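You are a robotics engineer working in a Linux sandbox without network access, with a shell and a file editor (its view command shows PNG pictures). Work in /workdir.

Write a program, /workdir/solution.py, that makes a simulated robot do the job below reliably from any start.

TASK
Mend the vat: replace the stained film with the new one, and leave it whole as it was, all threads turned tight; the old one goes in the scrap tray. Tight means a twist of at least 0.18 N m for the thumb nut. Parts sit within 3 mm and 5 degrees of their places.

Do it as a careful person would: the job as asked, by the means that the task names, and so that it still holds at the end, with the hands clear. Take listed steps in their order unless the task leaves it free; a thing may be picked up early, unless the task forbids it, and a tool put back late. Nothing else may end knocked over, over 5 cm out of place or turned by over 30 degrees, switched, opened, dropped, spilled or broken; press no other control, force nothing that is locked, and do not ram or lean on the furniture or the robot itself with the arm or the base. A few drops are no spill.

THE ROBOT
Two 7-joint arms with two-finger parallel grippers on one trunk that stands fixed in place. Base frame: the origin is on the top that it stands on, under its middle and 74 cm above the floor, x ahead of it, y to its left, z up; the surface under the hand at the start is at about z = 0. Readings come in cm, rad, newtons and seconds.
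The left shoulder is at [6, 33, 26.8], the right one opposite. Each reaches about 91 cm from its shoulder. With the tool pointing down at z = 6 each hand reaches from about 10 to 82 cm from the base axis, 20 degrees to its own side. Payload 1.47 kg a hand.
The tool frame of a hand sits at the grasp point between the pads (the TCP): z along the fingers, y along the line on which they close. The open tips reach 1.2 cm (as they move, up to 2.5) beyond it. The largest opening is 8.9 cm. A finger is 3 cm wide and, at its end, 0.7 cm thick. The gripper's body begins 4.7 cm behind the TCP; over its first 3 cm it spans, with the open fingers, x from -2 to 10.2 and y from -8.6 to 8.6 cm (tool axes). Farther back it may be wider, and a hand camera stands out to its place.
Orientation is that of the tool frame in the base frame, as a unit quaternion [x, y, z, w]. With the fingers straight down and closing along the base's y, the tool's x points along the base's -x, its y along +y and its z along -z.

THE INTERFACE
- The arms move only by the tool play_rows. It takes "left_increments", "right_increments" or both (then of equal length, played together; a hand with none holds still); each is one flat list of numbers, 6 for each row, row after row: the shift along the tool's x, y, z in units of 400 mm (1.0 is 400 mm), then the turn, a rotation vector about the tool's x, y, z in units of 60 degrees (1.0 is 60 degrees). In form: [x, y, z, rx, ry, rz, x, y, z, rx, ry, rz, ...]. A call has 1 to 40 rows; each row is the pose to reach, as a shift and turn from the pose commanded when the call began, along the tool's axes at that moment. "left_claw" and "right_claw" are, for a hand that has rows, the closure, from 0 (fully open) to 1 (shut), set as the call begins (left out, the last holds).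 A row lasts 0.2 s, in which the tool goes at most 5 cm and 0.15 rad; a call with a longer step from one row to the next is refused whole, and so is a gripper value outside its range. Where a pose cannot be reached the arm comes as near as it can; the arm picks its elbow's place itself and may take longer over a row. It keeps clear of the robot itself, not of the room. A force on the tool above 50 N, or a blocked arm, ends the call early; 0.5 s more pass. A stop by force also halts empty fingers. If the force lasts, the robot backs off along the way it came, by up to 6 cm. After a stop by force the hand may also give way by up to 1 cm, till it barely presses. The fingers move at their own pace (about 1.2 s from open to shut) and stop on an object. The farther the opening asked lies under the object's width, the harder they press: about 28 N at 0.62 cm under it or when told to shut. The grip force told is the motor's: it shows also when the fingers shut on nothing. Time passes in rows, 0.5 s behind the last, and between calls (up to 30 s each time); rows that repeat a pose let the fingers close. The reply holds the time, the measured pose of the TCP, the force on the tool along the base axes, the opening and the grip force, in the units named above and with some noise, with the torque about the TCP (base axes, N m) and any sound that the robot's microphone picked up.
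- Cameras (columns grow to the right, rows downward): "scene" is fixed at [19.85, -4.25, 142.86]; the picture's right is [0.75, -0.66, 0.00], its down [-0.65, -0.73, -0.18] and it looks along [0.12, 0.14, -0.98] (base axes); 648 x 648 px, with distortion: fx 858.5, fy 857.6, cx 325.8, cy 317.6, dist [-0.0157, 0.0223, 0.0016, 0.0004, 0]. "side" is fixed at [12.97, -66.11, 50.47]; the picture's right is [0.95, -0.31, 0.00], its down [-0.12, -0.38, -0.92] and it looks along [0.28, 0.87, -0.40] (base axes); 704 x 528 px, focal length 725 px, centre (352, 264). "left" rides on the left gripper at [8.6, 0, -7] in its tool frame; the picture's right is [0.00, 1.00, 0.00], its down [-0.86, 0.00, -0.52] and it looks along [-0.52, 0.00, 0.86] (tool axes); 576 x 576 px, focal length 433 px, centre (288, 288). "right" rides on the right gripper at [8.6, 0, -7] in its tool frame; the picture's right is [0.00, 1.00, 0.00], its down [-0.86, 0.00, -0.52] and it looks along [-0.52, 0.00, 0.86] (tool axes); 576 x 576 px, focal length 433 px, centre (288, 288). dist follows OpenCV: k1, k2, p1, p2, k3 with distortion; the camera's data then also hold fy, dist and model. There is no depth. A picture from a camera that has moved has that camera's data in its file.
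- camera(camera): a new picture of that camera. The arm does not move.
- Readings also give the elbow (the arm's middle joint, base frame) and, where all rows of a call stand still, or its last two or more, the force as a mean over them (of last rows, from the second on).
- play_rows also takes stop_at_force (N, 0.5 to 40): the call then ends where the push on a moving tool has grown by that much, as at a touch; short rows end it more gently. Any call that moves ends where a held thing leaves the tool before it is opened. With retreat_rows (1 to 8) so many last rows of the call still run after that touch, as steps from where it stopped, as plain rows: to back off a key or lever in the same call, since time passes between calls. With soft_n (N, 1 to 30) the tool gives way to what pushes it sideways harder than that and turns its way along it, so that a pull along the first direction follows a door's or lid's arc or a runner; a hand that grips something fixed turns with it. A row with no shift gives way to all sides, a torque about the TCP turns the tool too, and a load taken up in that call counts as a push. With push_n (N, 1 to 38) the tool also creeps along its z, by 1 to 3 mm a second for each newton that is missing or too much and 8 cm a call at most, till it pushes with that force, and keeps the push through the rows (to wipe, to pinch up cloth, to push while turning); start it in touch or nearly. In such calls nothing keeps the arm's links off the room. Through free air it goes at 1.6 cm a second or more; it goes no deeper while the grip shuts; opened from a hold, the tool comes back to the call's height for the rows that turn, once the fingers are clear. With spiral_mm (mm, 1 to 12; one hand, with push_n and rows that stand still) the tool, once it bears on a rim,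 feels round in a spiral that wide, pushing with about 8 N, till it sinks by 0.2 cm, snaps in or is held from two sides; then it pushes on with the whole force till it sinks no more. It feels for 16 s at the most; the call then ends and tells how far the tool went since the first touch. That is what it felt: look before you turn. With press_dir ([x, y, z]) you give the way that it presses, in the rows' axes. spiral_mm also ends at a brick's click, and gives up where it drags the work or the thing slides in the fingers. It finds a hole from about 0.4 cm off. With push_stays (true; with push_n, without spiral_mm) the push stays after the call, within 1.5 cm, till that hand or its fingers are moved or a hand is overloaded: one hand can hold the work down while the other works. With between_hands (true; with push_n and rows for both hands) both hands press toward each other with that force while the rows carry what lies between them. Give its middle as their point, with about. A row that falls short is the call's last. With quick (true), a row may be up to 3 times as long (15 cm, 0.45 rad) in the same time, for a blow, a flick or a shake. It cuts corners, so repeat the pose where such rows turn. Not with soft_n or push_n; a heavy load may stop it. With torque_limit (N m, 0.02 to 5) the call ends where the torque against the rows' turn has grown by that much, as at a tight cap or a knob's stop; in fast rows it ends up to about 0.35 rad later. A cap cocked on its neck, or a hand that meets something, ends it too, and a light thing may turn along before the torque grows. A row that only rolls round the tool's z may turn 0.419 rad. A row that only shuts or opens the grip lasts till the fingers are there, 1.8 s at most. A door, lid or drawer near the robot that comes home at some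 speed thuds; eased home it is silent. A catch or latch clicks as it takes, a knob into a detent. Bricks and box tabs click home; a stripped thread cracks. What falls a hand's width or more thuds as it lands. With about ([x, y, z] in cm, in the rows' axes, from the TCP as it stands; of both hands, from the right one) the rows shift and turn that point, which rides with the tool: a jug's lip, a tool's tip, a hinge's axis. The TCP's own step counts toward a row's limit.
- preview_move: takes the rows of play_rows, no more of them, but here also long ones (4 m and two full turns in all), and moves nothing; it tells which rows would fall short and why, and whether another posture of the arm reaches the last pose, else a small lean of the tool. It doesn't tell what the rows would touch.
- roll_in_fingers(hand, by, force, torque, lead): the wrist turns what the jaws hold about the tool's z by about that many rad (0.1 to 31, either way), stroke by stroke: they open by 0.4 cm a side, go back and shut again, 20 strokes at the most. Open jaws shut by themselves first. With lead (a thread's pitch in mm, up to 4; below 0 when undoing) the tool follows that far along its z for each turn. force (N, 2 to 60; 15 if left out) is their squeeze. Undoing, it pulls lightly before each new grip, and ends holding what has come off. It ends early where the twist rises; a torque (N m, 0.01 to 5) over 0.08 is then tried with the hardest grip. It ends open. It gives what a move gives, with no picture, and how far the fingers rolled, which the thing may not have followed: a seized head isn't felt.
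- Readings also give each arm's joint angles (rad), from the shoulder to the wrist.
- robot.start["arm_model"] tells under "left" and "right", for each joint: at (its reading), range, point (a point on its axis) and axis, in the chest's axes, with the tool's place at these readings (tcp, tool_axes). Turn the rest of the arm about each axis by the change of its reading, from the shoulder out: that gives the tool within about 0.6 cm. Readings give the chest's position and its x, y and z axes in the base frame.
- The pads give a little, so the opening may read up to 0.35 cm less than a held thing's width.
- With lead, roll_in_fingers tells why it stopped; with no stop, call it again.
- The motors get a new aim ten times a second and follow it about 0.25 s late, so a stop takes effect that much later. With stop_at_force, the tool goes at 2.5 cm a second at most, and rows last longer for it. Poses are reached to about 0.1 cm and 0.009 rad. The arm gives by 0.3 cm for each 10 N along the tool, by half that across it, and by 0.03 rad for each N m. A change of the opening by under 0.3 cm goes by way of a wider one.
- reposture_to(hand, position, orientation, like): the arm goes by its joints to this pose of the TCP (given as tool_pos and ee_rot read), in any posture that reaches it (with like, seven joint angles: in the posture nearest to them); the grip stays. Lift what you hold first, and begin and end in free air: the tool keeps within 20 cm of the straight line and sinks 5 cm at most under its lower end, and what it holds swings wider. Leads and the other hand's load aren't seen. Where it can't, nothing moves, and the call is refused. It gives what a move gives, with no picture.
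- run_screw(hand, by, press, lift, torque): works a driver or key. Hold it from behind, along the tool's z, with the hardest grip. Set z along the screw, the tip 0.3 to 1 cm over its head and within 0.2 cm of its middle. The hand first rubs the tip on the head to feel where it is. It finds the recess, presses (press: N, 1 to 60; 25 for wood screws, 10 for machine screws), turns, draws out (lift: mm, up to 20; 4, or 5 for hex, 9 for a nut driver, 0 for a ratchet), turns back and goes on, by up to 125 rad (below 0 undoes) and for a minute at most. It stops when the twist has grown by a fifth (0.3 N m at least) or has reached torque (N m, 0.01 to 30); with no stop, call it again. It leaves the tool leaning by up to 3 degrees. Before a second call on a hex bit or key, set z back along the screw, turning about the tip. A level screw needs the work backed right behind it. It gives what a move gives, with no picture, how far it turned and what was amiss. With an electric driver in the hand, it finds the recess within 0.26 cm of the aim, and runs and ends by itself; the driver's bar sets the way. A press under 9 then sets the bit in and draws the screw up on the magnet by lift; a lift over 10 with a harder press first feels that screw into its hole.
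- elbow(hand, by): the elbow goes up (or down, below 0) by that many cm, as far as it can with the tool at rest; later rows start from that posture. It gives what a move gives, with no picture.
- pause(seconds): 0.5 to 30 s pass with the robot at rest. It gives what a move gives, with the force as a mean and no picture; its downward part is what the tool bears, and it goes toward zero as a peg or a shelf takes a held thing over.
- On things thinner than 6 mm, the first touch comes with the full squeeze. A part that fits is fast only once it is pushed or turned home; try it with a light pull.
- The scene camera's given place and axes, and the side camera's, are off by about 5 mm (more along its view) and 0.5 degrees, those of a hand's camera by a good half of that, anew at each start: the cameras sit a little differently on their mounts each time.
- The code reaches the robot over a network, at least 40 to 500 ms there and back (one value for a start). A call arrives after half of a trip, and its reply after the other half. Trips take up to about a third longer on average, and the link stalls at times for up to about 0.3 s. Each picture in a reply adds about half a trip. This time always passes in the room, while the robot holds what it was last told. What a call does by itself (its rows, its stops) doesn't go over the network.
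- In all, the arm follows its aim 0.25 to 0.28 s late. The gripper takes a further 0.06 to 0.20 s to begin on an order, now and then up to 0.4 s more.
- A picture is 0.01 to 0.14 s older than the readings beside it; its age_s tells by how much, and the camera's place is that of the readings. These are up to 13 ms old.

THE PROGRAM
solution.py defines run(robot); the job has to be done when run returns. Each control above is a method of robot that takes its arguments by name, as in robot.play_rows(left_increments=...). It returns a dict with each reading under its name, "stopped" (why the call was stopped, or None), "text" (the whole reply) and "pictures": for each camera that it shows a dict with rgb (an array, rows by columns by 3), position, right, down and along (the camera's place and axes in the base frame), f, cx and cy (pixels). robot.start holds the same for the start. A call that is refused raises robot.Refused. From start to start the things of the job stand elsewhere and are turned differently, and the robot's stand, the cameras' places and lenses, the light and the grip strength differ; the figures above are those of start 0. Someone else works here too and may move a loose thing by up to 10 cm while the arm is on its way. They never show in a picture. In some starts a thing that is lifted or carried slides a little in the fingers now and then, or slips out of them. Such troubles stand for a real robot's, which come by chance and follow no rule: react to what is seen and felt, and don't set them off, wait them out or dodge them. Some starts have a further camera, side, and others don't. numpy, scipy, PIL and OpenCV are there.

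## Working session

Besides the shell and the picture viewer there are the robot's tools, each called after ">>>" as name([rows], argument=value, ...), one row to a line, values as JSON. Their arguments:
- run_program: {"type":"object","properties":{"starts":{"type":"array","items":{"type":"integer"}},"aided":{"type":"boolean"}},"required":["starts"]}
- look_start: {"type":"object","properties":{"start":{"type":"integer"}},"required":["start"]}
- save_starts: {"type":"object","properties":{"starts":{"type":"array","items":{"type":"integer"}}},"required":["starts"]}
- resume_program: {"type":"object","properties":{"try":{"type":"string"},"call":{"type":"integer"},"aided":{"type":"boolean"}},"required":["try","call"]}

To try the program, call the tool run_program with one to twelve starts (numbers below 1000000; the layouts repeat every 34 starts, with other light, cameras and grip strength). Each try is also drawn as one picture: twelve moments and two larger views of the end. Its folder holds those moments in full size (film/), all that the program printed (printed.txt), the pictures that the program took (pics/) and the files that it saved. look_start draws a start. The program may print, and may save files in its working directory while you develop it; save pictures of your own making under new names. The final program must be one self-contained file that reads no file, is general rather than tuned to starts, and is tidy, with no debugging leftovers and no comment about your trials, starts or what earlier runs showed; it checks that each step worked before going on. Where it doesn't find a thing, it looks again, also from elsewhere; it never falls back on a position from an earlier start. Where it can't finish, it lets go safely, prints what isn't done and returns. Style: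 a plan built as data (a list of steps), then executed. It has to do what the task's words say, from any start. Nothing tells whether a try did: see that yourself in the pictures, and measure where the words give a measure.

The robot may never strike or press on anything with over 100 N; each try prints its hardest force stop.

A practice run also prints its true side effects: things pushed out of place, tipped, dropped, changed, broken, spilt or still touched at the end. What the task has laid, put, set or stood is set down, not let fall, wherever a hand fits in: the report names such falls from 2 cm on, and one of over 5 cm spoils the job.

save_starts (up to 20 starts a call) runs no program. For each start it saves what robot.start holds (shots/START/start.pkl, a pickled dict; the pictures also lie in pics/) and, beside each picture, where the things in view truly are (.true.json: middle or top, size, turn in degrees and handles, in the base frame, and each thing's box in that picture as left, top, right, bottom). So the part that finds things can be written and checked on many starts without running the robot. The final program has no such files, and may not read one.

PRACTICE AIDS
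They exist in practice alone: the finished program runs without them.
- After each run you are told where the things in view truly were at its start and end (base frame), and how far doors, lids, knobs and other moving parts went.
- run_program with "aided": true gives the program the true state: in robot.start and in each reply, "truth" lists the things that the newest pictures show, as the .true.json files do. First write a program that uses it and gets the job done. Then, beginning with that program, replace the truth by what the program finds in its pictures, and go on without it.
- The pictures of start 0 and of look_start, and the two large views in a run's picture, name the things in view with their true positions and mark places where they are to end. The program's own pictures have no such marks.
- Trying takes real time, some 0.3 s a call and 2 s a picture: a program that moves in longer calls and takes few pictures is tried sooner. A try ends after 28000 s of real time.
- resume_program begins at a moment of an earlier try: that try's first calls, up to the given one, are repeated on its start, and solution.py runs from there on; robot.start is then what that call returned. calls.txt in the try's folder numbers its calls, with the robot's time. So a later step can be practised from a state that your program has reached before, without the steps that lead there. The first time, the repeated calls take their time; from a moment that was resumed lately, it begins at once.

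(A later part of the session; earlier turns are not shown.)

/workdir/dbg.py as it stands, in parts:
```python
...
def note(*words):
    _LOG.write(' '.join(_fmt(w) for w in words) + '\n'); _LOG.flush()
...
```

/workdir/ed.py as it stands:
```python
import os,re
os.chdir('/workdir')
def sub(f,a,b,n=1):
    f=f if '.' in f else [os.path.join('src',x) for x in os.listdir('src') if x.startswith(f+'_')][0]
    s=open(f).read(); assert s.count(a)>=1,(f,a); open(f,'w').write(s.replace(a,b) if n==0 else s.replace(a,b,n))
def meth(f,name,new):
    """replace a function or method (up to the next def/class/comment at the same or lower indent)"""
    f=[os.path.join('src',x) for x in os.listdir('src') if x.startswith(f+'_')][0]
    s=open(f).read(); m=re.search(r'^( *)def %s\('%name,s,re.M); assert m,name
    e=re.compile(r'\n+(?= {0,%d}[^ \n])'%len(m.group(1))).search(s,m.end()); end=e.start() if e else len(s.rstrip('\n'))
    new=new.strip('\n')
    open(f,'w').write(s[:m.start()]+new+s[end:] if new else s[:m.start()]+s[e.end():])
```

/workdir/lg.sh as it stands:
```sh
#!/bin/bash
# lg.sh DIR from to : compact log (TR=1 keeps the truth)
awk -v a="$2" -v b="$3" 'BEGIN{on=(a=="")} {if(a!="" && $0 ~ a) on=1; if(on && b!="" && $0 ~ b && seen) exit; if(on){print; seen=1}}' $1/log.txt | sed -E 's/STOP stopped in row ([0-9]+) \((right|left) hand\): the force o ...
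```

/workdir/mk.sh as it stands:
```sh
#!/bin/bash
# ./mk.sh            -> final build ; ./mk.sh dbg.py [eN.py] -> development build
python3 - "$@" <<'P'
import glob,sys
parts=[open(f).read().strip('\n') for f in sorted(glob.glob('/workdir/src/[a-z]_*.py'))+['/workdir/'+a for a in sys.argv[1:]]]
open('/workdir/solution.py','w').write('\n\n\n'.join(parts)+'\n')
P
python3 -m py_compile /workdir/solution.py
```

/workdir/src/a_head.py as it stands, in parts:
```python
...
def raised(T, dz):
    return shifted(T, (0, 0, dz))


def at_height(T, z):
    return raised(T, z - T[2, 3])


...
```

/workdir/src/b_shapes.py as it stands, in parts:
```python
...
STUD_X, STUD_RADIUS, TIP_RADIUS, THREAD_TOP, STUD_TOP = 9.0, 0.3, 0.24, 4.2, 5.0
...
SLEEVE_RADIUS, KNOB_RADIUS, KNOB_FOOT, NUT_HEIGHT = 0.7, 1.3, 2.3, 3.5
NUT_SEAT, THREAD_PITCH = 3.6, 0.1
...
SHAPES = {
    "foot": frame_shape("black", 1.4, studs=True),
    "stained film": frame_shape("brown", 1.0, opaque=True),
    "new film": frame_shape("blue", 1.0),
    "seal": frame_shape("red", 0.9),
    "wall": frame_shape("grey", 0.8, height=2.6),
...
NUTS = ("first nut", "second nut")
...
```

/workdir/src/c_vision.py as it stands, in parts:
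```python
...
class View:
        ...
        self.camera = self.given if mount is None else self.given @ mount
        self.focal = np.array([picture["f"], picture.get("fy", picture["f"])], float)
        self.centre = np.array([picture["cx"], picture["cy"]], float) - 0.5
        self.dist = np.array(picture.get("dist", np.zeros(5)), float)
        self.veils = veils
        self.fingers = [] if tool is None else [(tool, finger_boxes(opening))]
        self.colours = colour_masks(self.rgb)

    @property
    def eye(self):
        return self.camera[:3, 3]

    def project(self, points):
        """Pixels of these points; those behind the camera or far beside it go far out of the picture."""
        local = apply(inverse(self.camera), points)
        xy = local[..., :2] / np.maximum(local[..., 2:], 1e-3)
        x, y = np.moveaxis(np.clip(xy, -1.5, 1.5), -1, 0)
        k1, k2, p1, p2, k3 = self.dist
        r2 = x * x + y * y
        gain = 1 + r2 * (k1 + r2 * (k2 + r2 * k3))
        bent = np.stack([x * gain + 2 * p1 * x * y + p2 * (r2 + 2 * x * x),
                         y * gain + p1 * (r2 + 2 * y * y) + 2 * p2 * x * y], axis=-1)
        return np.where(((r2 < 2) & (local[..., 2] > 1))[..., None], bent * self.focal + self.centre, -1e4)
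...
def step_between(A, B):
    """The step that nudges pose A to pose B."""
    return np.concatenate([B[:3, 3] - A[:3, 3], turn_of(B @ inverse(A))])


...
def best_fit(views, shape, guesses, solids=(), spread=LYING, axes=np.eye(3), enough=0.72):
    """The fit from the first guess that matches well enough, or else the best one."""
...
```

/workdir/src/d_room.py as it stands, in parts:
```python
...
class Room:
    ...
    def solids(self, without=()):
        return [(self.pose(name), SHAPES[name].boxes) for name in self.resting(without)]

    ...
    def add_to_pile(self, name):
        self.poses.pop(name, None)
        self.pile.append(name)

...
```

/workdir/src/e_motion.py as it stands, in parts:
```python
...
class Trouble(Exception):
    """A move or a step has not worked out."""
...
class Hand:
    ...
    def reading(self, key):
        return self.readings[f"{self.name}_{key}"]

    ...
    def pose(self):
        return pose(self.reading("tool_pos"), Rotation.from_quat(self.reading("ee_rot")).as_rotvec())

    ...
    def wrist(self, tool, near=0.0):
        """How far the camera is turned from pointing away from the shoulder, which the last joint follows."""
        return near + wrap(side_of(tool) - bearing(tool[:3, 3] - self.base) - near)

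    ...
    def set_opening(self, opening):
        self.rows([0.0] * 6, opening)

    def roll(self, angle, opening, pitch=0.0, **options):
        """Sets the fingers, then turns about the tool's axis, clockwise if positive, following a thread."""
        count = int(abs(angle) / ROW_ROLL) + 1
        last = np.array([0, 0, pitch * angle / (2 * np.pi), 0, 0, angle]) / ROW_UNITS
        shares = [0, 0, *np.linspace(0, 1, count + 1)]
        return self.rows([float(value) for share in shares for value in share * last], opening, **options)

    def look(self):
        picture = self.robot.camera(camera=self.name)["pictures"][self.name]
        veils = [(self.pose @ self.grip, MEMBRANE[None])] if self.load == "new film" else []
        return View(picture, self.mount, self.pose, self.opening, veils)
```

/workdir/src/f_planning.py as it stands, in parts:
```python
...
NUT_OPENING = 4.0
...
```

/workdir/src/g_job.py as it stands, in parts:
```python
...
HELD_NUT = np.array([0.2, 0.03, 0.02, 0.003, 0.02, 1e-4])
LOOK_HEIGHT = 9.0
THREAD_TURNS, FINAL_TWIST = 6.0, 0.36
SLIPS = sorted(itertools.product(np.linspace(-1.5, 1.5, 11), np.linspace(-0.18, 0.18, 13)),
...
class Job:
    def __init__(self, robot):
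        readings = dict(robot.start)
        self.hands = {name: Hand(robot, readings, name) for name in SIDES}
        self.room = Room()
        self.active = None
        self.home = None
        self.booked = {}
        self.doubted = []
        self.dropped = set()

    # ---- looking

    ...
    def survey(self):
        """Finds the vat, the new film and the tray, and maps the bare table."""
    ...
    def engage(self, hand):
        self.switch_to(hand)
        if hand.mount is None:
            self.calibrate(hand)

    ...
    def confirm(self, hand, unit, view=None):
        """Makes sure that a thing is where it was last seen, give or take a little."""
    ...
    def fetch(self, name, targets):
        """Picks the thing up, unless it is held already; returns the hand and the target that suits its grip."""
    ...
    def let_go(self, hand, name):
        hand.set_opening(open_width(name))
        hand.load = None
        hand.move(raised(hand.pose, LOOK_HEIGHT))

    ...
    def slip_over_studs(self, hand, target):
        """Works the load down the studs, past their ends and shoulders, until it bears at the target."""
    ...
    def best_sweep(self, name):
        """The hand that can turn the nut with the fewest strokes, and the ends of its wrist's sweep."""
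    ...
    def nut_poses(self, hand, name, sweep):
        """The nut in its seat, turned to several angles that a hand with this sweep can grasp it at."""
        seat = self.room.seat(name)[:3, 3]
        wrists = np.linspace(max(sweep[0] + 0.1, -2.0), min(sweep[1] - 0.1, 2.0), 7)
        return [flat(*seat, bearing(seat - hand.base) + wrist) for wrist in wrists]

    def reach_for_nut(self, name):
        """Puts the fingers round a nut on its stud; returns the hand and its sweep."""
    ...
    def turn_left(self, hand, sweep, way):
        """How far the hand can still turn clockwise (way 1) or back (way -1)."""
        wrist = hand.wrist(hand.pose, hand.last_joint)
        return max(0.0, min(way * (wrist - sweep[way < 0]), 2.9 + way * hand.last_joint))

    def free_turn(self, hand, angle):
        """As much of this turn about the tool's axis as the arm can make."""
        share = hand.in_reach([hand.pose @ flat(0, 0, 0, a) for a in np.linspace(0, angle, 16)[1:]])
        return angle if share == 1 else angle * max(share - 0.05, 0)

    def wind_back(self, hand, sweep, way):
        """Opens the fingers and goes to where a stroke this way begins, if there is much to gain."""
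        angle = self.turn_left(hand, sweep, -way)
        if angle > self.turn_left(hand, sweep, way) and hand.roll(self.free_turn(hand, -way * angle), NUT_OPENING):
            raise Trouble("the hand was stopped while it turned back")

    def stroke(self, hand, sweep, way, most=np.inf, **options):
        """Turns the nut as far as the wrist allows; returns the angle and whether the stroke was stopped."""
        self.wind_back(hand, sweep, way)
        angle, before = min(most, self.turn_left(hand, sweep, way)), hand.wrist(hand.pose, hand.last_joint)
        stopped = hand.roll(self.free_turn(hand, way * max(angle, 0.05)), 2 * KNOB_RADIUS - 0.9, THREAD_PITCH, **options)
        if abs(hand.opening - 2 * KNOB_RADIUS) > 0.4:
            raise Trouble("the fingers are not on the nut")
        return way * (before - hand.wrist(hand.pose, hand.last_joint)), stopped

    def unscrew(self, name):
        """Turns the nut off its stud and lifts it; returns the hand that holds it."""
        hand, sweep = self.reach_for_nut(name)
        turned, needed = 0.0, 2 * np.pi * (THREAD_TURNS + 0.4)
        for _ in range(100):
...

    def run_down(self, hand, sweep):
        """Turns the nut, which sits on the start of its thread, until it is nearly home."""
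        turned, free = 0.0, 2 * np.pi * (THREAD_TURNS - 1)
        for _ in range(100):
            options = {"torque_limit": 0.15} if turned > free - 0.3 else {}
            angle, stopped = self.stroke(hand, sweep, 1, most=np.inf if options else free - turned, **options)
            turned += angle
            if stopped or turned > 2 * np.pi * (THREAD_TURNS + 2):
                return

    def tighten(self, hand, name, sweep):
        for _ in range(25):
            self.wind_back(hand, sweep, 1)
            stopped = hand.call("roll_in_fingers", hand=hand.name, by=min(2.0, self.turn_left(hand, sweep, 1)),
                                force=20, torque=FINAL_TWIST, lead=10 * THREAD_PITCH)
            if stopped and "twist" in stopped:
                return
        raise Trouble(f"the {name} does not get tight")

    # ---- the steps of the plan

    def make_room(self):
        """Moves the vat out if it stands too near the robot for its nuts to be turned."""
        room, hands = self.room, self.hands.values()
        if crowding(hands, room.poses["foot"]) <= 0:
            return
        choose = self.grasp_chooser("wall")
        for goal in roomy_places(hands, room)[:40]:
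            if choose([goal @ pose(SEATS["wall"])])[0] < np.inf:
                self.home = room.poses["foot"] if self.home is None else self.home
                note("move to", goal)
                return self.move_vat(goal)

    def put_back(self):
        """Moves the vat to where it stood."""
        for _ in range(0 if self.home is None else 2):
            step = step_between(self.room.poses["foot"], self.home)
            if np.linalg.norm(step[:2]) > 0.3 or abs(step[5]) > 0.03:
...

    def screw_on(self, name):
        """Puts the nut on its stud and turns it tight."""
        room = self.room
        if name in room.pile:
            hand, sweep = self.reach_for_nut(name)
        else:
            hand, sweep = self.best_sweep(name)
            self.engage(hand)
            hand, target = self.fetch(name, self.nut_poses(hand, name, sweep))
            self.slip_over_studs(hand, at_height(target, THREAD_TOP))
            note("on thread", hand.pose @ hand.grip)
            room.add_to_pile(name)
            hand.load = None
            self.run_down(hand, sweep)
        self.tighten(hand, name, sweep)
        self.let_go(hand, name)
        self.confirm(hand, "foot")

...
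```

>>> resume_program(try="017_start5", call=317, aided=true)

```text
start 5: the program ran to its end; ended at 645 s after 42 calls; force stops 0; side effects: vat nut0 is still touched; picture: runs/018_start5/film.png
truly, at the start (base frame, cm): vat foot middle [31.8, 1.9, 2.5], turned -110.0 degrees; new film middle [21.8, -18.9, 0.5], turned -14.0 degrees; seal frame middle [31.8, 1.9, 2.2], turned -110.0 degrees; vat wall middle [31.8, 1.9, 4.0], turned -110.0 degrees; thumb nut middle [34.9, 10.4, 5.3], turned -110.0 degrees; thumb nut middle [28.8, -6.6, 5.3], turned -110.0 degrees; stained film middle [31.8, 1.9, 1.4], turned -110.0 degrees; scrap tray top [34.6, 24.5, 0.4], turned 0.0 degrees; scrap tray middle [34.6, 24.5, 1.3], turned 0.0 degrees; vat leaflet middle [58.8, -8.6, 13.3], turned -86.0 degrees; vent cap middle [28.3, 62.0, 1.3], turned -90.0 degrees; charcoal cartridge middle [36.8, 68.0, 2.9], turned -90.0 degrees
truly, at the end (base frame, cm): vat foot middle [30.9, 2.3, 2.5], turned -116.0 degrees; new film middle [30.9, 2.3, 1.4], turned 64.0 degrees; seal frame middle [41.1, -22.1, 0.5], turned -90.0 degrees; vat wall middle [30.9, 2.2, 3.1], turned -116.0 degrees; thumb nut middle [34.8, 10.4, 5.3], turned -72.0 degrees; thumb nut middle [32.0, -31.1, 1.8], turned 137.0 degrees; stained film middle [34.1, 25.5, 0.9], turned 180.0 degrees; scrap tray top [34.6, 24.5, 0.4], turned 0.0 degrees; scrap tray middle [34.6, 24.5, 1.3], turned 0.0 degrees; vat leaflet middle [58.8, -8.6, 13.3], turned -86.0 degrees; vent cap middle [28.3, 62.0, 1.3], turned -90.0 degrees; battery pack middle [18.8, 62.0, 1.1], turned -101.0 degrees; charcoal cartridge middle [36.8, 68.0, 2.9], turned -90.0 degrees; filter chassis middle [26.8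, 83.0, 1.1], turned -90.0 degrees
```

```bash
cd /workdir; TR=1 W=200 ./lg.sh runs/018_start5 | sed -E 's/; new.*(nut[^;]*);.*/ \1/; s/J \[[^]]*\]//'; grep -i -c "seal" runs/018_start5/log.txt; ./lg.sh runs/017_start5 "STEP put on the seal" "STEP put on the wall" | head -12
```

```text
592.6 r play8 claw=0.81 p [35.06,10.37,8.35] psi 97.86 tilt 0.8 F [2.0,-0.5,-0.3] T [-0.02,0.0,0.3] op 2.66/25 
[pic 1 right] foot 31.7 1.9 0.0 y-112 nut 32.0 -31.1 0.0 y137
594.5 r play4  p [35.07,10.46,8.33] psi 92.27 tilt 0.8 F [1.9,0.6,0.2] T [0.01,-0.19,0.41] op 2.66/24 
596.1 r play4  p [35.09,10.49,8.35] psi 86.43 tilt 0.7 F [3.5,1.0,-0.3] T [0.05,-0.01,0.37] op 2.63/25 
597.6 r play4  p [35.08,10.41,8.36] psi 80.99 tilt 0.8 F [3.3,1.1,0.0] T [0.08,-0.07,0.45] op 2.69/24 
599.1 r play4  p [35.04,10.41,8.36] psi 75.20 tilt 0.9 F [2.9,-0.5,-0.3] T [0.0,-0.01,0.39] op 2.69/24 
[pic 2 right] foot 31.4 1.8 0.0 y-113 nut 32.0 -31.1 0.0 y137
601.0 r play4  p [35.1,10.47,8.37] psi 69.06 tilt 0.9 F [3.7,2.2,0.5] T [0.01,-0.15,0.27] op 2.63/24 
602.5 r play4  p [35.11,10.46,8.41] psi 63.85 tilt 0.7 F [4.1,1.4,0.4] T [0.06,-0.13,0.38] op 2.63/24 
604.1 r play4  p [35.14,10.36,8.4] psi 58.00 tilt 0.6 F [4.4,1.0,-0.3] T [0.01,-0.13,0.41] op 2.65/24 
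605.6 r play4  p [35.14,10.39,8.41] psi 52.21 tilt 0.6 F [5.3,1.3,0.2] T [-0.03,-0.17,0.37] op 2.62/25 
[pic 3 right] foot 31.3 1.8 0.0 y-113 nut 32.0 -31.1 0.0 y137
607.5 r play4  p [35.18,10.36,8.41] psi 46.41 tilt 0.5 F [5.0,-1.7,0.8] T [-0.01,-0.15,0.49] op 2.62/24 
609.0 r play4  p [35.17,10.33,8.42] psi 40.71 tilt 0.3 F [5.0,-1.6,-0.5] T [0.01,-0.17,0.37] op 2.70/25 
610.6 r play4  p [35.17,10.31,8.44] psi 35.02 tilt 0.8 F [4.1,-0.9,1.3] T [-0.04,-0.07,0.3] op 2.65/24 
612.1 r play4  p [35.18,10.28,8.44] psi 29.44 tilt 0.9 F [4.6,-2.6,0.3] T [-0.02,-0.11,0.42] op 2.65/24 
[pic 4 right] foot 31.3 1.8 0.0 y-113 nut 32.0 -31.1 0.0 y137
614.0 r play4  p [35.18,10.23,8.44] psi 23.79 tilt 0.7 F [3.2,-2.4,1.0] T [0.0,-0.05,0.42] op 2.67/24 
615.5 r play4  p [35.31,10.23,8.43] psi 17.38 tilt 0.7 F [4.9,-1.8,1.7] T [-0.03,-0.11,0.38] op 2.66/24 
617.0 r play4  p [35.18,10.27,8.43] psi 11.82 tilt 0.6 F [3.6,-3.1,1.3] T [-0.11,-0.14,0.36] op 2.66/25 
618.5 r play4  p [35.15,10.24,8.43] psi 6.31 tilt 0.9 F [3.2,-3.0,0.6] T [-0.05,-0.08,0.42] op 2.66/24 
[pic 5 right] foot 31.2 1.9 0.0 y-113 nut 32.0 -31.1 0.0 y137
620.4 r play4  p [35.18,10.18,8.44] psi 0.35 tilt 0.9 F [5.1,-4.2,2.3] T [-0.07,-0.06,0.32] op 2.69/24 
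622.0 r play4  p [35.15,10.14,8.44] psi -5.27 tilt 1.1 F [2.6,-4.8,3.0] T [-0.06,0.0,0.32] op 2.66/24 
623.5 r play4  p [35.1,10.11,8.46] psi -10.90 tilt 1.0 F [3.7,-5.9,3.4] T [-0.24,-0.05,0.5] op 2.66/24 
625.0 r play4  p [35.11,10.07,8.46] psi -17.02 tilt 0.9 F [1.3,-5.8,4.2] T [-0.16,0.02,0.33] op 2.67/25 
[pic 6 right] foot 31.2 1.9 0.0 y-113 nut 32.0 -31.1 0.0 y137
626.9 r play4  p [35.1,10.08,8.45] psi -22.26 tilt 1.1 F [0.9,-7.9,5.2] T [-0.07,-0.03,0.36] op 2.63/24 
628.4 r play4  p [35.01,10.11,8.42] psi -27.87 tilt 1.1 F [0.1,-6.0,3.0] T [-0.18,-0.01,0.4] op 2.63/24 
629.9 r play4  p [35.06,10.12,8.43] psi -33.82 tilt 1.0 F [0.0,-7.5,4.0] T [-0.17,0.05,0.34] op 2.69/24 
631.5 r play4  p [34.99,10.14,8.42] psi -39.77 tilt 1.1 F [1.5,-7.0,4.2] T [-0.02,-0.08,0.29] op 2.66/24 
[pic 7 right] foot 31.1 2.1 0.0 y-114 nut 32.0 -31.1 0.0 y137
633.4 r play4 push_n=10 push_stays=True p [34.93,10.21,8.42] psi -45.07 tilt 1.1 F [-0.7,-8.6,9.6] T [-0.13,-0.02,0.33] op 2.66/24 
634.9 r play4 push_n=10 push_stays=True p [34.89,10.28,8.43] psi -50.67 tilt 1.0 F [-0.9,-7.2,8.5] T [-0.11,0.01,0.45] op 2.68/24 
636.4 r play4 push_n=10 push_stays=True p [34.9,10.24,8.4] psi -56.97 tilt 0.8 F [-1.8,-8.0,8.8] T [-0.17,0.04,0.32] op 2.68/24 
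638.0 r play4 push_n=10 push_stays=True p [34.87,10.37,8.39] psi -62.52 tilt 0.9 F [-1.7,-6.5,10.9] T [-0.09,-0.01,0.33] op 2.64/25 
[pic 8 right] foot 30.9 2.2 0.0 y-116 nut 32.0 -31.1 0.0 y137
639.8 r play4 push_n=10 push_stays=True p [34.84,10.43,8.37] psi -67.73 tilt 0.6 F [-2.5,-4.2,9.2] T [-0.11,0.04,0.42] op 2.69/25 
641.4 r play4 push_n=10 push_stays=True p [34.85,10.44,8.35] psi -73.90 tilt 0.8 F [-1.4,-4.7,8.9] T [-0.09,-0.04,0.36] op 2.69/24 
642.9 r play4 push_n=10 push_stays=True p [34.83,10.51,8.32] psi -79.70 tilt 0.7 F [-2.3,-2.6,11.6] T [-0.05,-0.09,0.33] op 2.64/25 
644.4 r play4 push_n=10 push_stays=True p [34.86,10.6,8.3] psi -85.06 tilt 0.7 F [-1.8,-1.0,8.4] T [-0.08,-0.13,0.37] op 2.69/24 
[pic 9 right] foot 30.9 2.3 0.0 y-116 nut 32.0 -31.1 0.0 y137
9
STEP put on the seal
413.9 r play10 claw=0.74 p [36.61,-20.2,11.89] psi 89.84 tilt 0.2 F [-0.3,0.4,-0.1] T [-0.01,-0.05,0.02] op 2.30/0 J [0.9,-0.5,-1.0]
[pic 35 right]
sight seal <41.05 -21.98 0.00 y90.0 t0.0> m0.98 n437 c0.98
415.7 r play2  p [36.92,-20.21,8.73] psi 89.84 tilt 0.4 F [-0.2,-0.4,0.4] T [0.01,-0.01,0.01] op 2.30/0 J [0.9,-0.5,-1.0]
418.8 r play12 force=4.0 p [36.76,-19.99,2.9] psi 90.16 tilt 0.3 F [0.4,-0.1,0.0] T [0.0,0.01,-0.03] op 2.30/0 J [0.9,-0.5,-1.2]
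420.0 r play2  p [36.84,-20.22,2.72] psi 90.16 tilt 0.2 F [-0.3,-0.5,0.4] T [-0.01,-0.02,0.02] op 2.30/0 J [0.9,-0.5,-1.2]
421.5 r play1 claw=1.0 p [36.84,-20.21,2.71] psi 90.16 tilt 0.2 F [0.3,-0.1,0.5] T [-0.09,-0.06,0.02] op 0.91/27 J [0.9,-0.5,-1.2]
423.0 r play4 force=9.0 p [36.81,-20.15,4.39] psi 90.08 tilt 0.3 F [0.5,0.7,-0.4] T [0.05,0.02,-0.01] op 0.87/28 J [0.9,-0.5,-1.1]
[pic 36 right]
held seal <41.05 -21.90 1.74 y90.1 t0.3> m0.92 n238 c0.97 (0.03 0.03 -0.05 | 0.32 0.21 -0.19)
426.6 r play11  p [28.13,5.02,9.26] psi 70.88 tilt 0.3 F [-0.1,0.0,-0.7] T [0.01,0.03,-0.02] op 0.87/27 J [1.1,-0.1,-0.2]
```

```bash
cd /workdir; for s in 32 31 33 5; do echo "== $s"; W=330 ./lg.sh runs/017_start$s "STEP screw the first" | grep -E "STEP|torque_limit|roll0|on thread|sight foot" | sed -E 's/tilt [0-9.]+ //; s/J \[[^]]*\]//; s/STOP stopped in row ([0-9]+).*hand\): (the [a-z]+ [a-z]+).*/STOP r\1 \2/; s/by=.*lead=1.0//; s/STOP the twist[a-z ]*/TWIST/; s/F \[[^]]*\] //' | cut -c1-150 | awk '/roll0/{n++; if(n>4) next} !/roll0/{n=0} {print}' | head -24; done
```

```text
== 32
STEP screw the first nut tight
sight foot <33.92 -8.26 0.00 y98.6 t0.0> m0.78 n658 c0.97
on thread <32.60 0.66 4.19 y25.5 t0.2>
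593.0 l play16 torque_limit=0.15 claw=0.81 p [32.76,0.61,8.33] psi 143.02 T [-0.05,0.04,0.04] op 2.67/24 
600.7 l play16 torque_limit=0.15 claw=0.81 p [32.63,0.73,8.27] psi -30.02 T [0.06,0.07,-0.01] op 2.69/22  STOP r9 the torque grew
608.8 l roll0  p [33.18,0.88,8.41] psi -144.25 T [0.02,0.0,0.01] op 3.95/0   ['fingers rolled: 2.007','strokes: 2']
629.2 l roll0  p [34.42,1.47,8.78] psi -34.55 T [-0.02,0.02,0.0] op 4.05/0   ['fingers rolled: 2.007','strokes: 3']
646.9 l roll0  p [35.29,0.72,9.32] psi -147.95 T [-0.01,-0.03,-0.01] op 3.94/0   ['fingers rolled: 2.007','strokes: 3']
653.0 l roll0  p [35.13,0.79,9.55] psi 107.98 T [0.0,0.03,0.01] op 0.00/22  STOP the jaws are shut,and hold nothing ['fingers rolled: 0.0','strokes: 0
sight foot <33.97 -8.14 0.00 y99.3 t0.0> m0.14 n819 c0.52
sight foot <33.98 -8.20 0.00 y99.8 t0.0> m0.13 n1411 c0.53
sight foot <33.72 -8.18 0.00 y99.6 t0.0> m0.10 n1616 c0.64
sight foot <33.72 -8.03 0.00 y97.2 t0.0> m0.16 n1548 c0.55
sight foot <27.05 -3.59 0.00 y27.8 t0.0> m0.78 n1153 c0.90
769.6 l roll0  p [35.03,0.69,8.51] psi -68.24 T [0.01,0.01,0.02] op 4.00/0  TWIST['fingers rolled: 0.349','strokes: 2']
sight foot <27.06 -3.53 -0.00 y27.8 t0.0> m0.38 n1071 c0.70
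STEP screw the second nut tight
sight foot <26.83 -3.08 0.00 y24.7 t0.0> m0.73 n757 c0.95
on thread <18.72 -6.83 4.16 y4.1 t0.5>
863.0 l play17 torque_limit=0.15 claw=0.81 p [18.62,-6.77,8.34] psi 120.82 T [0.1,-0.01,0.02] op 2.69/24 
870.2 l play16 torque_limit=0.15 claw=0.81 p [18.62,-6.85,8.34] psi 8.83 T [-0.13,0.05,-0.06] op 2.65/24  STOP r6 the torque grew
883.2 l roll0  p [18.6,-6.79,8.3] psi -15.51 T [-0.01,0.02,0.01] op 4.07/0  TWIST['fingers rolled: 0.279','strokes: 2']
sight foot <26.81 -3.01 0.00 y24.7 t0.0> m0.83 n855 c0.84
STEP put the vat back in its place
== 31
STEP screw the first nut tight
sight foot <29.46 -22.51 0.00 y143.6 t0.0> m0.80 n718 c0.94
on thread <22.16 -17.16 4.19 y44.6 t0.1>
612.3 r play17 torque_limit=0.15 claw=0.81 p [22.25,-17.18,8.3] psi -107.82 T [0.13,-0.07,-0.02] op 2.67/24 
619.8 r play16 torque_limit=0.15 claw=0.81 p [22.21,-17.23,8.31] psi 108.96 T [-0.03,-0.09,-0.04] op 2.66/24  STOP r8 the torque grew
628.7 r roll0  p [22.31,-16.62,8.46] psi -5.27 T [-0.03,0.01,-0.01] op 4.03/0   ['fingers rolled: 2.007','strokes: 2']
646.6 r roll0  p [22.84,-16.82,8.76] psi -178.17 T [-0.02,0.01,0.01] op 3.99/0  TWIST['fingers rolled: 0.82','strokes: 2']
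sight foot <29.44 -22.56 0.00 y142.8 t0.0> m0.24 n1189 c0.66
sight foot <28.01 -24.39 0.00 y122.4 t0.0> m0.86 n1401 c0.85
sight foot <27.98 -24.45 0.00 y122.4 t0.0> m0.82 n1139 c0.90
687.2 r roll0  p [23.36,-16.5,8.62] psi 0.34 T [0.01,-0.02,0.02] op 3.98/0  TWIST['fingers rolled: 0.628','strokes: 2']
sight foot <27.90 -24.48 0.00 y120.3 t0.0> m0.51 n927 c0.84
sight foot <27.98 -24.54 0.00 y120.1 t0.0> m0.55 n1399 c0.84
sight foot <27.79 -24.66 0.00 y117.4 t0.0> m0.80 n1156 c0.90
734.1 r roll0  p [24.76,-17.01,8.97] psi -61.18 T [0.03,-0.01,0.01] op 3.99/0  TWIST['fingers rolled: 1.676','strokes: 4']
sight foot <27.76 -24.71 0.00 y117.0 t0.0> m0.28 n753 c0.51
sight foot <26.89 -26.07 0.00 y102.9 t0.0> m0.88 n1386 c0.90
sight foot <26.86 -26.11 0.00 y102.8 t0.0> m0.77 n1253 c0.89
769.3 r roll0  p [25.44,-17.4,8.74] psi -41.11 T [0.01,0.01,0.01] op 4.00/0  TWIST['fingers rolled: 1.082','strokes: 3']
sight foot <26.76 -26.21 0.00 y101.0 t0.0> m0.35 n853 c0.65
sight foot <26.79 -26.27 0.00 y101.3 t0.0> m0.43 n1385 c0.62
sight foot <26.32 -26.86 0.00 y92.9 t0.0> m0.81 n1248 c0.89
812.6 r roll0  p [27.1,-18.71,9.07] psi 78.55 T [0.0,-0.02,-0.02] op 3.96/0   ['fingers rolled: 2.007','strokes: 3']
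825.0 r roll0  p [27.22,-18.51,9.17] psi 75.21 T [-0.01,0.01,0.0] op 3.82/0  TWIST['fingers rolled: 0.017','strokes: 2']
== 33
STEP screw the first nut tight
sight foot <29.33 -15.94 -0.00 y63.0 t0.0> m0.81 n772 c0.87
on thread <33.50 -7.90 4.20 y42.3 t0.5>
603.2 r play11 torque_limit=0.15 claw=0.81 p [33.4,-7.98,8.2] psi -123.44 T [0.01,0.0,0.02] op 2.67/27 
612.0 r play18 torque_limit=0.15 claw=0.81 p [33.4,-7.98,8.15] psi 2.75 T [-0.05,0.03,0.0] op 2.68/23  STOP r14 the torque grew
633.9 r roll0  p [34.85,-8.14,8.14] psi 93.49 T [-0.01,0.0,-0.01] op 4.03/0   ['fingers rolled: 2.007','strokes: 3']
643.2 r roll0  p [36.57,-9.0,8.22] psi -20.87 T [-0.03,0.01,-0.02] op 3.93/0   ['fingers rolled: 2.007','strokes: 2']
659.1 r roll0  p [36.7,-9.09,8.02] psi -167.71 T [-0.01,-0.01,-0.04] op 4.06/0  TWIST['fingers rolled: 0.122','strokes: 2']
sight foot <29.26 -15.70 -0.00 y62.1 t0.0> m0.14 n755 c0.57
sight foot <29.28 -15.95 -0.00 y62.7 t0.0> m0.14 n1398 c0.60
sight foot <27.98 -11.13 -0.00 y12.9 t0.0> m0.87 n1356 c0.78
694.3 r roll0  p [36.95,-9.29,8.38] psi 30.49 T [0.01,0.0,0.04] op 3.91/0  TWIST['fingers rolled: 0.035','strokes: 2']
sight foot <27.97 -10.99 -0.00 y10.3 t0.0> m0.82 n1140 c0.89
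STEP screw the second nut tight
sight foot <27.95 -10.95 -0.00 y10.1 t0.0> m0.75 n690 c0.96
on thread <19.06 -12.46 4.16 y57.3 t0.0>
790.2 r play17 torque_limit=0.15 claw=0.81 p [19.05,-12.41,8.13] psi -105.85 T [-0.08,-0.24,0.07] op 2.67/24 
796.8 r play16 torque_limit=0.15 claw=0.81 p [19.07,-12.46,8.1] psi 158.10 T [0.15,-0.06,-0.05] op 2.66/22  STOP r6 the torque grew
811.4 r roll0  p [19.05,-12.47,8.03] psi 148.42 T [-0.01,0.0,0.01] op 3.99/0  TWIST['fingers rolled: 0.82','strokes: 2']
sight foot <27.73 -10.96 -0.00 y9.8 t0.0> m0.82 n1181 c0.78
STEP put the vat back in its place
sight foot <27.73 -10.96 -0.00 y9.7 t0.0> m0.74 n1341 c0.98
sight foot <15.55 -10.81 -0.00 y61.7 t0.0> m0.75 n1349 c0.99
STEP take the hands away
== 5
STEP screw the first nut tight
sight foot <31.75 1.91 0.01 y70.5 t0.0> m0.72 n699 c0.95
on thread <34.72 10.52 4.19 y56.4 t0.2>
592.8 r play15 torque_limit=0.15 claw=0.81 p [34.85,10.37,8.3] psi -105.21 T [0.06,-0.2,0.03] op 2.71/24 
601.1 r play17 torque_limit=0.15 claw=0.81 p [34.89,10.47,8.27] psi 86.68 T [0.07,-0.02,-0.01] op 2.65/24  STOP r10 the torque grew
610.0 r roll0  p [35.4,10.36,8.51] psi -27.65 T [-0.03,-0.03,0.02] op 3.98/0   ['fingers rolled: 2.007','strokes: 2']
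623.9 r roll0  p [36.51,9.59,8.67] psi 106.26 T [-0.01,-0.01,0.0] op 3.94/0   ['fingers rolled: 2.007','strokes: 2']
636.5 r roll0  p [37.04,9.32,8.83] psi 87.73 T [0.01,0.03,-0.03] op 3.99/0  TWIST['fingers rolled: 0.279','strokes: 2']
sight foot <31.74 1.94 0.01 y69.8 t0.0> m0.14 n1102 c0.63
sight foot <28.67 4.68 0.01 y24.9 t0.0> m0.80 n1378 c0.93
sight foot <28.70 4.69 0.01 y25.0 t0.0> m0.82 n1199 c0.88
678.2 r roll0  p [35.93,7.07,8.63] psi -167.94 T [0.01,0.01,0.02] op 3.96/0  TWIST['fingers rolled: 0.995','strokes: 2']
sight foot <28.69 4.71 0.01 y24.7 t0.0> m0.20 n775 c0.56
sight foot <28.57 4.79 0.01 y23.3 t0.0> m0.26 n1378 c0.72
sight foot <27.74 5.57 0.01 y10.6 t0.0> m0.80 n1159 c0.86
713.3 r roll0  p [36.8,6.94,8.43] psi 34.81 T [0.01,-0.03,0.02] op 4.05/0  TWIST['fingers rolled: 0.297','strokes: 2']
sight foot <27.65 5.72 0.01 y7.1 t0.0> m0.83 n1263 c0.87
STEP screw the second nut tight
sight foot <27.65 5.70 0.01 y6.9 t0.0> m0.69 n770 c0.94
on thread <18.76 4.62 4.18 y71.2 t0.3>
816.2 r play12 torque_limit=0.15 claw=0.81 p [18.63,4.81,8.31] psi -91.95 T [-0.02,0.29,-0.01] op 2.70/25 
825.2 r play17 torque_limit=0.15 claw=0.81 p [18.62,4.59,8.21] psi 76.35 T [0.02,0.14,-0.15] op 2.70/25  STOP r11 the torque grew
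839.4 r roll0  p [18.6,4.58,8.16] psi 73.33 T [-0.01,0.01,-0.01] op 4.04/0  TWIST['fingers rolled: 0.628','strokes: 2']
sight foot <27.48 5.63 0.01 y6.9 t0.0> m0.58 n1001 c0.87
```

```bash
cd /workdir; cat > p2.py <<'E'
from ed import *
meth('g','wind_back','')
meth('g','stroke','''    def stroke(self, hand, sweep, way, most=np.inf, **options):
        """Turns the nut as far as the wrist allows, after winding back with open fingers if that gains much.
        Returns the angle and whether the stroke was stopped."""
        back = self.turn_left(hand, sweep, -way)
        if self.turn_left(hand, sweep, way) < min(back, most):
            if hand.roll(self.free_turn(hand, -way * back), NUT_OPENING):
                raise Trouble("the hand was stopped while it turned back")
        angle, before = min(most, self.turn_left(hand, sweep, way)), hand.wrist(hand.pose, hand.last_joint)
        stopped = hand.roll(self.free_turn(hand, way * max(angle, 0.05)), 2 * KNOB_RADIUS - 0.9, THREAD_PITCH, **options)
        if abs(hand.opening - 2 * KNOB_RADIUS) > 0.4:
            raise Trouble("the fingers are not on the nut")
        return way * (before - hand.wrist(hand.pose, hand.last_joint)), stopped
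''')
meth('g','run_down','''    def held_twist(self, hand, sweep):
        """The twist that the nut bears through a few short strokes, with the vat pressed to the table."""
        twists = []
        for _ in range(4):
            self.stroke(hand, sweep, 1, most=0.2, push_n=6)
            twists.append(hand.twist)
        note("twists", twists)
        return np.mean(twists[1:])
''')
meth('g','tighten','''    def tighten(self, hand, name, sweep):
        """Runs the nut down its thread until the twist rises, and then makes sure that it is tight."""
        turned = 0.0
        while turned < 2 * np.pi * (THREAD_TURNS + 3):
            angle, stopped = self.stroke(hand, sweep, 1, torque_limit=FIRST_TWIST)
            turned += max(angle, 0.3)
            if stopped or hand.twist > FIRST_TWIST:
                twist = self.held_twist(hand, sweep)
                note("turned", turned / 2 / np.pi)
                if twist > FINAL_TWIST:
                    return
                if twist > FIRST_TWIST:
                    break
        raise Trouble(f"the {name} does not get tight")

    def check_home(self, hand, name):
        """Makes sure that the nut has gone all the way down to the wall's ear."""
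        room, view = self.room, hand.look()
        self.confirm(hand, "foot", view)
        seat = room.seat(name)
        guesses = [raised(seat, lift) for lift in (0, 0.3, 0.6)]
        fit = best_fit([view], SHAPES[name], guesses, room.solids(without=[name]), ON_STUD)
        note("home", fit, step_between(seat, fit.pose))
        if fit.pose[2, 3] > seat[2, 3] + 0.35:
            self.crooked.add(name)
            raise Trouble(f"the {name} has jammed on its thread")
''')
meth('g','screw_on','''    def screw_on(self, name):
        """Puts the nut on its stud, unless it is there, and turns it tight."""
        room = self.room
        if name in room.pile and name not in self.crooked:
            hand, sweep = self.reach_for_nut(name)
        else:
            hand, sweep = self.best_sweep(name)
            self.engage(hand)
            hand, target = self.fetch(name, self.nut_poses(hand, name, sweep))
            self.crooked.discard(name)
            self.slip_over_studs(hand, at_height(target, THREAD_TOP))
            room.add_to_pile(name)
            hand.load = None
        self.tighten(hand, name, sweep)
        self.let_go(hand, name)
        self.check_home(hand, name)
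''')
sub('g','THREAD_TURNS, FINAL_TWIST = 6.0, 0.36','THREAD_TURNS, FIRST_TWIST, FINAL_TWIST = 6.0, 0.15, 0.23')
sub('g','LOOK_HEIGHT = 9.0','ON_STUD = np.array([0.005, 0.005, 0.5, 1e-4, 1e-4, 1e-4])\nLOOK_HEIGHT = 9.0')
sub('g','        self.dropped = set()\n','        self.dropped = set()\n        self.crooked = set()\n')
sub('e','''    @property
    def last_joint''','''    @property
    def twist(self):
        """The torque with which the hand turns clockwise, as seen from above."""
        return self.reading("torque")[2]

    @property
    def last_joint''')
E
python3 p2.py; cat > e11.py <<'E'
def run(robot):
    job = Job(robot); job.survey(); job.make_room()
    for name in NUTS:
        h, sweep = job.reach_for_nut(name)
        for rep in range(2):
            tw = []
            job.stroke(h, sweep, -1, most=0.05)
            for i in range(14):
                job.stroke(h, sweep, -1, most=0.05); tw.append(h.twist)
            note('LOOSEN', tw)
            if rep == 0:
                job.stroke(h, sweep, -1, most=4)
                job.tighten(h, name, sweep)
                h.set_opening(4.0)
        job.tighten(h, name, sweep)
        job.let_go(h, name)
        job.check_home(h, name)
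E
./mk.sh dbg.py e11.py
```

```text
(no output)
```

>>> run_program(starts=[5,32,9], aided=true)

```text
start 5: the program ran to its end; ended at 285 s after 229 calls; force stops 0; side effects: none; picture: runs/019_start5/film.png
truly, at the start (base frame, cm): vat foot middle [31.8, 1.9, 2.5], turned -110.0 degrees; new film middle [21.8, -18.9, 0.5], turned -14.0 degrees; seal frame middle [31.8, 1.9, 2.2], turned -110.0 degrees; vat wall middle [31.8, 1.9, 4.0], turned -110.0 degrees; thumb nut middle [34.9, 10.4, 5.3], turned -110.0 degrees; thumb nut middle [28.8, -6.6, 5.3], turned -110.0 degrees; stained film middle [31.8, 1.9, 1.4], turned -110.0 degrees; scrap tray top [34.6, 24.5, 0.4], turned 0.0 degrees; scrap tray middle [34.6, 24.5, 1.3], turned 0.0 degrees; vat leaflet middle [58.8, -8.6, 13.3], turned -86.0 degrees; vent cap middle [28.3, 62.0, 1.3], turned -90.0 degrees; charcoal cartridge middle [36.8, 68.0, 2.9], turned -90.0 degrees
truly, at the end (base frame, cm): vat foot middle [31.8, 2.0, 2.5], turned -109.0 degrees; new film middle [21.8, -18.9, 0.5], turned -14.0 degrees; seal frame middle [31.8, 2.0, 2.2], turned -109.0 degrees; vat wall middle [31.8, 2.0, 4.0], turned -109.0 degrees; thumb nut middle [34.8, 10.5, 5.3], turned -145.0 degrees; thumb nut middle [28.9, -6.5, 5.3], turned -146.0 degrees; stained film middle [31.8, 2.0, 1.3], turned -109.0 degrees; scrap tray top [34.6, 24.5, 0.4], turned 0.0 degrees; vat leaflet middle [58.8, -8.6, 13.3], turned -86.0 degrees; battery pack middle [18.8, 62.0, 1.1], turned -101.0 degrees; vent cap middle [28.3, 62.0, 1.3], turned -90.0 degrees; charcoal cartridge middle [36.8, 68.0, 2.9], turned -90.0 degrees; scrap tray middle [34.6, 24.5, 1.3], turned 0.0 degrees; towing post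 middle [25.6, -45.5, 1.4], turned -86.0 degrees; life raft middle [33.1, -45.5, 1.1], turned -92.0 degrees; radar scanner middle [39.4, -44.5, 0.8], turned -93.0 degrees

start 32: the program ran to its end; ended at 253 s after 234 calls; force stops 0; side effects: none; picture: runs/019_start32/film.png
truly, at the start (base frame, cm): vat foot middle [34.0, -8.3, 2.5], turned -82.0 degrees; new film middle [37.0, -33.1, 0.5], turned -16.0 degrees; seal frame middle [34.0, -8.3, 2.2], turned -82.0 degrees; vat wall middle [34.0, -8.3, 4.0], turned -82.0 degrees; thumb nut middle [32.7, 0.6, 5.3], turned -82.0 degrees; thumb nut middle [35.2, -17.2, 5.3], turned -82.0 degrees; stained film middle [34.0, -8.3, 1.4], turned -82.0 degrees; scrap tray top [34.6, 19.5, 0.4], turned 0.0 degrees; vat leaflet middle [60.9, -3.8, 13.3], turned -94.0 degrees; scrap tray middle [34.6, 19.5, 1.3], turned 0.0 degrees; radar scanner middle [39.4, -49.5, 0.8], turned -93.0 degrees
truly, at the end (base frame, cm): vat foot middle [33.9, -8.3, 2.5], turned -82.0 degrees; new film middle [37.0, -33.1, 0.5], turned -16.0 degrees; seal frame middle [33.9, -8.3, 2.2], turned -82.0 degrees; vat wall middle [33.9, -8.3, 4.0], turned -82.0 degrees; thumb nut middle [32.7, 0.7, 5.3], turned -120.0 degrees; thumb nut middle [35.2, -17.2, 5.3], turned -118.0 degrees; stained film middle [33.9, -8.3, 1.3], turned -82.0 degrees; scrap tray top [34.6, 19.5, 0.4], turned 0.0 degrees; vent cap middle [28.3, 57.0, 1.3], turned -90.0 degrees; battery pack middle [18.8, 57.0, 1.1], turned -101.0 degrees; vat leaflet middle [60.9, -3.8, 13.3], turned -94.0 degrees; charcoal cartridge middle [36.8, 63.0, 2.9], turned -90.0 degrees; radar scanner middle [39.4, -49.5, 0.8], turned -93.0 degrees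; life raft middle [33.1, -50.5, 1.1], turned -92.0 degrees; towing post middle [25.6, -50.5, 1.4], turned -86.0 degrees; filter chassis middle [26.8, 78.0, 1.1], turned -90.0 degrees

start 9: the program ran to its end; ended at 273 s after 246 calls; force stops 0; side effects: none; picture: runs/019_start9/film.png
truly, at the start (base frame, cm): vat foot middle [18.9, -10.9, 2.5], turned -78.0 degrees; new film middle [31.8, -22.1, 0.5], turned 29.0 degrees; seal frame middle [18.9, -10.9, 2.2], turned -78.0 degrees; vat wall middle [18.9, -10.9, 4.0], turned -78.0 degrees; thumb nut middle [17.0, -2.1, 5.3], turned -78.0 degrees; thumb nut middle [20.8, -19.7, 5.3], turned -78.0 degrees; stained film middle [18.9, -10.9, 1.4], turned -78.0 degrees; scrap tray top [34.6, 24.5, 0.4], turned 0.0 degrees; vat leaflet middle [59.7, -8.7, 13.3], turned -88.0 degrees; scrap tray middle [34.6, 24.5, 1.3], turned 0.0 degrees
truly, at the end (base frame, cm): vat foot middle [15.8, -3.1, 2.5], turned -93.0 degrees; new film middle [31.8, -22.1, 0.5], turned 29.0 degrees; seal frame middle [15.8, -3.1, 2.2], turned -93.0 degrees; vat wall middle [15.8, -3.1, 4.0], turned -93.0 degrees; thumb nut middle [16.2, 5.9, 5.3], turned -127.0 degrees; thumb nut middle [15.4, -12.1, 5.3], turned -130.0 degrees; stained film middle [15.8, -3.1, 1.3], turned -93.0 degrees; scrap tray top [34.6, 24.5, 0.4], turned 0.0 degrees; vent cap middle [28.3, 62.0, 1.3], turned -90.0 degrees; battery pack middle [18.8, 62.0, 1.1], turned -101.0 degrees; charcoal cartridge middle [36.8, 68.0, 2.9], turned -90.0 degrees; towing post middle [25.6, -45.5, 1.4], turned -86.0 degrees; scrap tray middle [34.6, 24.5, 1.3], turned 0.0 degrees; filter chassis middle [26.8, 83.0, 1.1], turned -90.0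 degrees; vat leaflet middle [59.7, -8.7, 13.3], turned -88.0 degrees; bollard middle [25.6, -52.5, 1.0], turned -102.0 degrees
```

```bash
cd /workdir; for s in 5 32 9; do echo "== $s"; grep -E "LOOSEN|twists|turned|home" runs/019_start$s/log.txt | cut -c1-160; done; W=200 ./lg.sh runs/019_start5 LOOSEN | sed -E 's/tilt [0-9.]+ //; s/J \[[^]]*\]//' | head -12
```

```text
== 5
LOOSEN [-0.06, -0.02, -0.07, -0.03, -0.06, 0.01, -0.01, -0.02, -0.06, -0.05, 0.01, -0.04, -0.07, -0.06]
twists [0.34, 0.44, 0.41, 0.38]
turned 0.80
LOOSEN [-0.37, -0.37, -0.34, -0.31, -0.21, -0.24, -0.27, -0.19, -0.18, -0.13, -0.1, -0.09, -0.05, -0.06]
twists [0.32, 0.38, 0.37, 0.32]
turned 0.05
home <34.78 10.39 3.54 y70.8 t0.0> m0.68 n118 c0.69 (0.00 0.00 -0.06 | 0.00 0.00 -0.00)
LOOSEN [-0.05, -0.12, -0.09, -0.03, -0.09, -0.01, -0.09, -0.09, -0.06, -0.05, -0.05, -0.01, 0.01, -0.02]
twists [0.24, 0.33, 0.34, 0.42]
turned 0.77
LOOSEN [-0.42, -0.38, -0.28, -0.3, -0.27, -0.19, -0.21, -0.18, -0.14, -0.13, -0.09, -0.12, -0.1, -0.09]
twists [0.32, 0.36, 0.42, 0.43]
turned 0.05
home <28.81 -6.53 3.58 y70.6 t0.0> m0.70 n114 c0.66 (0.00 0.00 -0.02 | -0.00 0.00 -0.00)
== 32
LOOSEN [-0.04, -0.06, -0.03, -0.05, -0.02, -0.04, -0.04, -0.03, -0.02, 0.0, -0.02, -0.05, -0.01, -0.04]
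twists [0.31, 0.36, 0.36, 0.39]
turned 0.80
LOOSEN [-0.3, -0.3, -0.24, -0.25, -0.16, -0.21, -0.19, -0.17, -0.07, -0.11, -0.06, -0.05, -0.06, -0.09]
twists [0.35, 0.47, 0.21, 0.29]
turned 0.06
home <32.66 0.60 3.55 y97.8 t0.0> m0.73 n119 c0.67 (0.00 0.00 -0.05 | 0.00 0.00 -0.00)
LOOSEN [-0.08, -0.05, -0.09, -0.06, -0.05, -0.05, -0.05, -0.05, -0.05, -0.04, -0.04, -0.01, -0.04, -0.03]
twists [0.25, 0.3, 0.42, 0.34]
turned 0.77
LOOSEN [-0.4, -0.43, -0.35, -0.37, -0.37, -0.25, -0.23, -0.19, -0.21, -0.16, -0.17, -0.13, -0.09, -0.07]
twists [0.21, 0.34, 0.5, 0.42]
turned 0.05
home <35.15 -17.18 3.56 y97.7 t0.0> m0.73 n116 c0.66 (-0.00 0.00 -0.04 | -0.00 -0.00 0.00)
== 9
LOOSEN [-0.05, -0.04, -0.04, -0.03, -0.05, -0.01, -0.06, -0.04, -0.03, -0.01, -0.03, -0.03, -0.06, -0.02]
twists [0.29, 0.42, 0.44, 0.41]
turned 0.80
LOOSEN [-0.36, -0.33, -0.38, -0.41, -0.3, -0.32, -0.22, -0.29, -0.23, -0.22, -0.14, -0.19, -0.16, -0.1]
twists [0.28, 0.39, 0.32, 0.39]
turned 0.05
home <16.27 5.93 3.56 y86.9 t0.0> m0.64 n121 c0.65 (-0.00 -0.00 -0.04 | 0.00 -0.00 0.00)
LOOSEN [-0.06, -0.07, -0.07, -0.06, -0.06, -0.07, -0.06, 0.0, -0.05, -0.05, -0.08, -0.04, 0.0, -0.04]
twists [0.29, 0.42, 0.37, 0.53]
turned 0.77
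LOOSEN [-0.32, -0.4, -0.35, -0.34, -0.25, -0.22, -0.25, -0.22, -0.18, -0.11, -0.13, -0.12, -0.13, -0.11]
twists [0.29, 0.39, 0.33, 0.4]
turned 0.05
home <15.41 -12.03 3.57 y87.1 t0.0> m0.62 n116 c0.67 (-0.00 0.00 -0.03 | -0.00 -0.00 0.00)
LOOSEN [-0.06,-0.02,-0.07,-0.03,-0.06,0.01,-0.01,-0.02,-0.06,-0.05,0.01,-0.04,-0.07,-0.06]
116.2 r play12 claw=0.55 p [34.84,10.43,8.31] psi -103.81 F [-0.3,0.4,1.0] T [-0.03,-0.03,-0.01] op 3.97/0 
120.4 r play13 claw=0.81 p [34.78,10.43,8.37] psi 126.00 F [0.7,2.2,0.0] T [-0.05,0.05,-0.07] op 2.70/24 
123.9 r play13 torque_limit=0.15 claw=0.81 p [34.77,10.39,8.31] psi -102.75 F [0.7,0.4,-0.3] T [0.01,-0.01,-0.01] op 2.70/25 
128.7 r play17 claw=0.55 p [34.76,10.37,8.28] psi -142.91 F [0.1,0.8,-0.2] T [0.0,0.03,0.02] op 3.96/0 
131.7 r play17 torque_limit=0.15 claw=0.81 p [34.78,10.42,8.27] psi 157.51 F [0.2,0.6,0.5] T [0.05,0.05,-0.16] op 2.67/25  STOP stopped in row 7 (right hand): the torque grew 
133.4 r play4 push_n=6 claw=0.81 p [34.79,10.42,8.27] psi 146.90 F [-1.2,-4.4,6.4] T [-0.04,0.02,0.34] op 2.67/25 
135.1 r play4 push_n=6 claw=0.81 p [34.83,10.39,8.24] psi 135.59 F [-0.6,-1.8,3.7] T [-0.06,0.01,0.44] op 2.63/25 
136.9 r play4 push_n=6 claw=0.81 p [34.82,10.37,8.23] psi 124.05 F [-0.6,-4.3,6.6] T [-0.11,0.01,0.41] op 2.68/25 
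138.7 r play4 push_n=6 claw=0.81 p [34.79,10.4,8.22] psi 112.59 F [0.0,-2.2,3.6] T [-0.01,0.0,0.38] op 2.62/25 
twists [0.34,0.44,0.41,0.38]
turned 0.80
```

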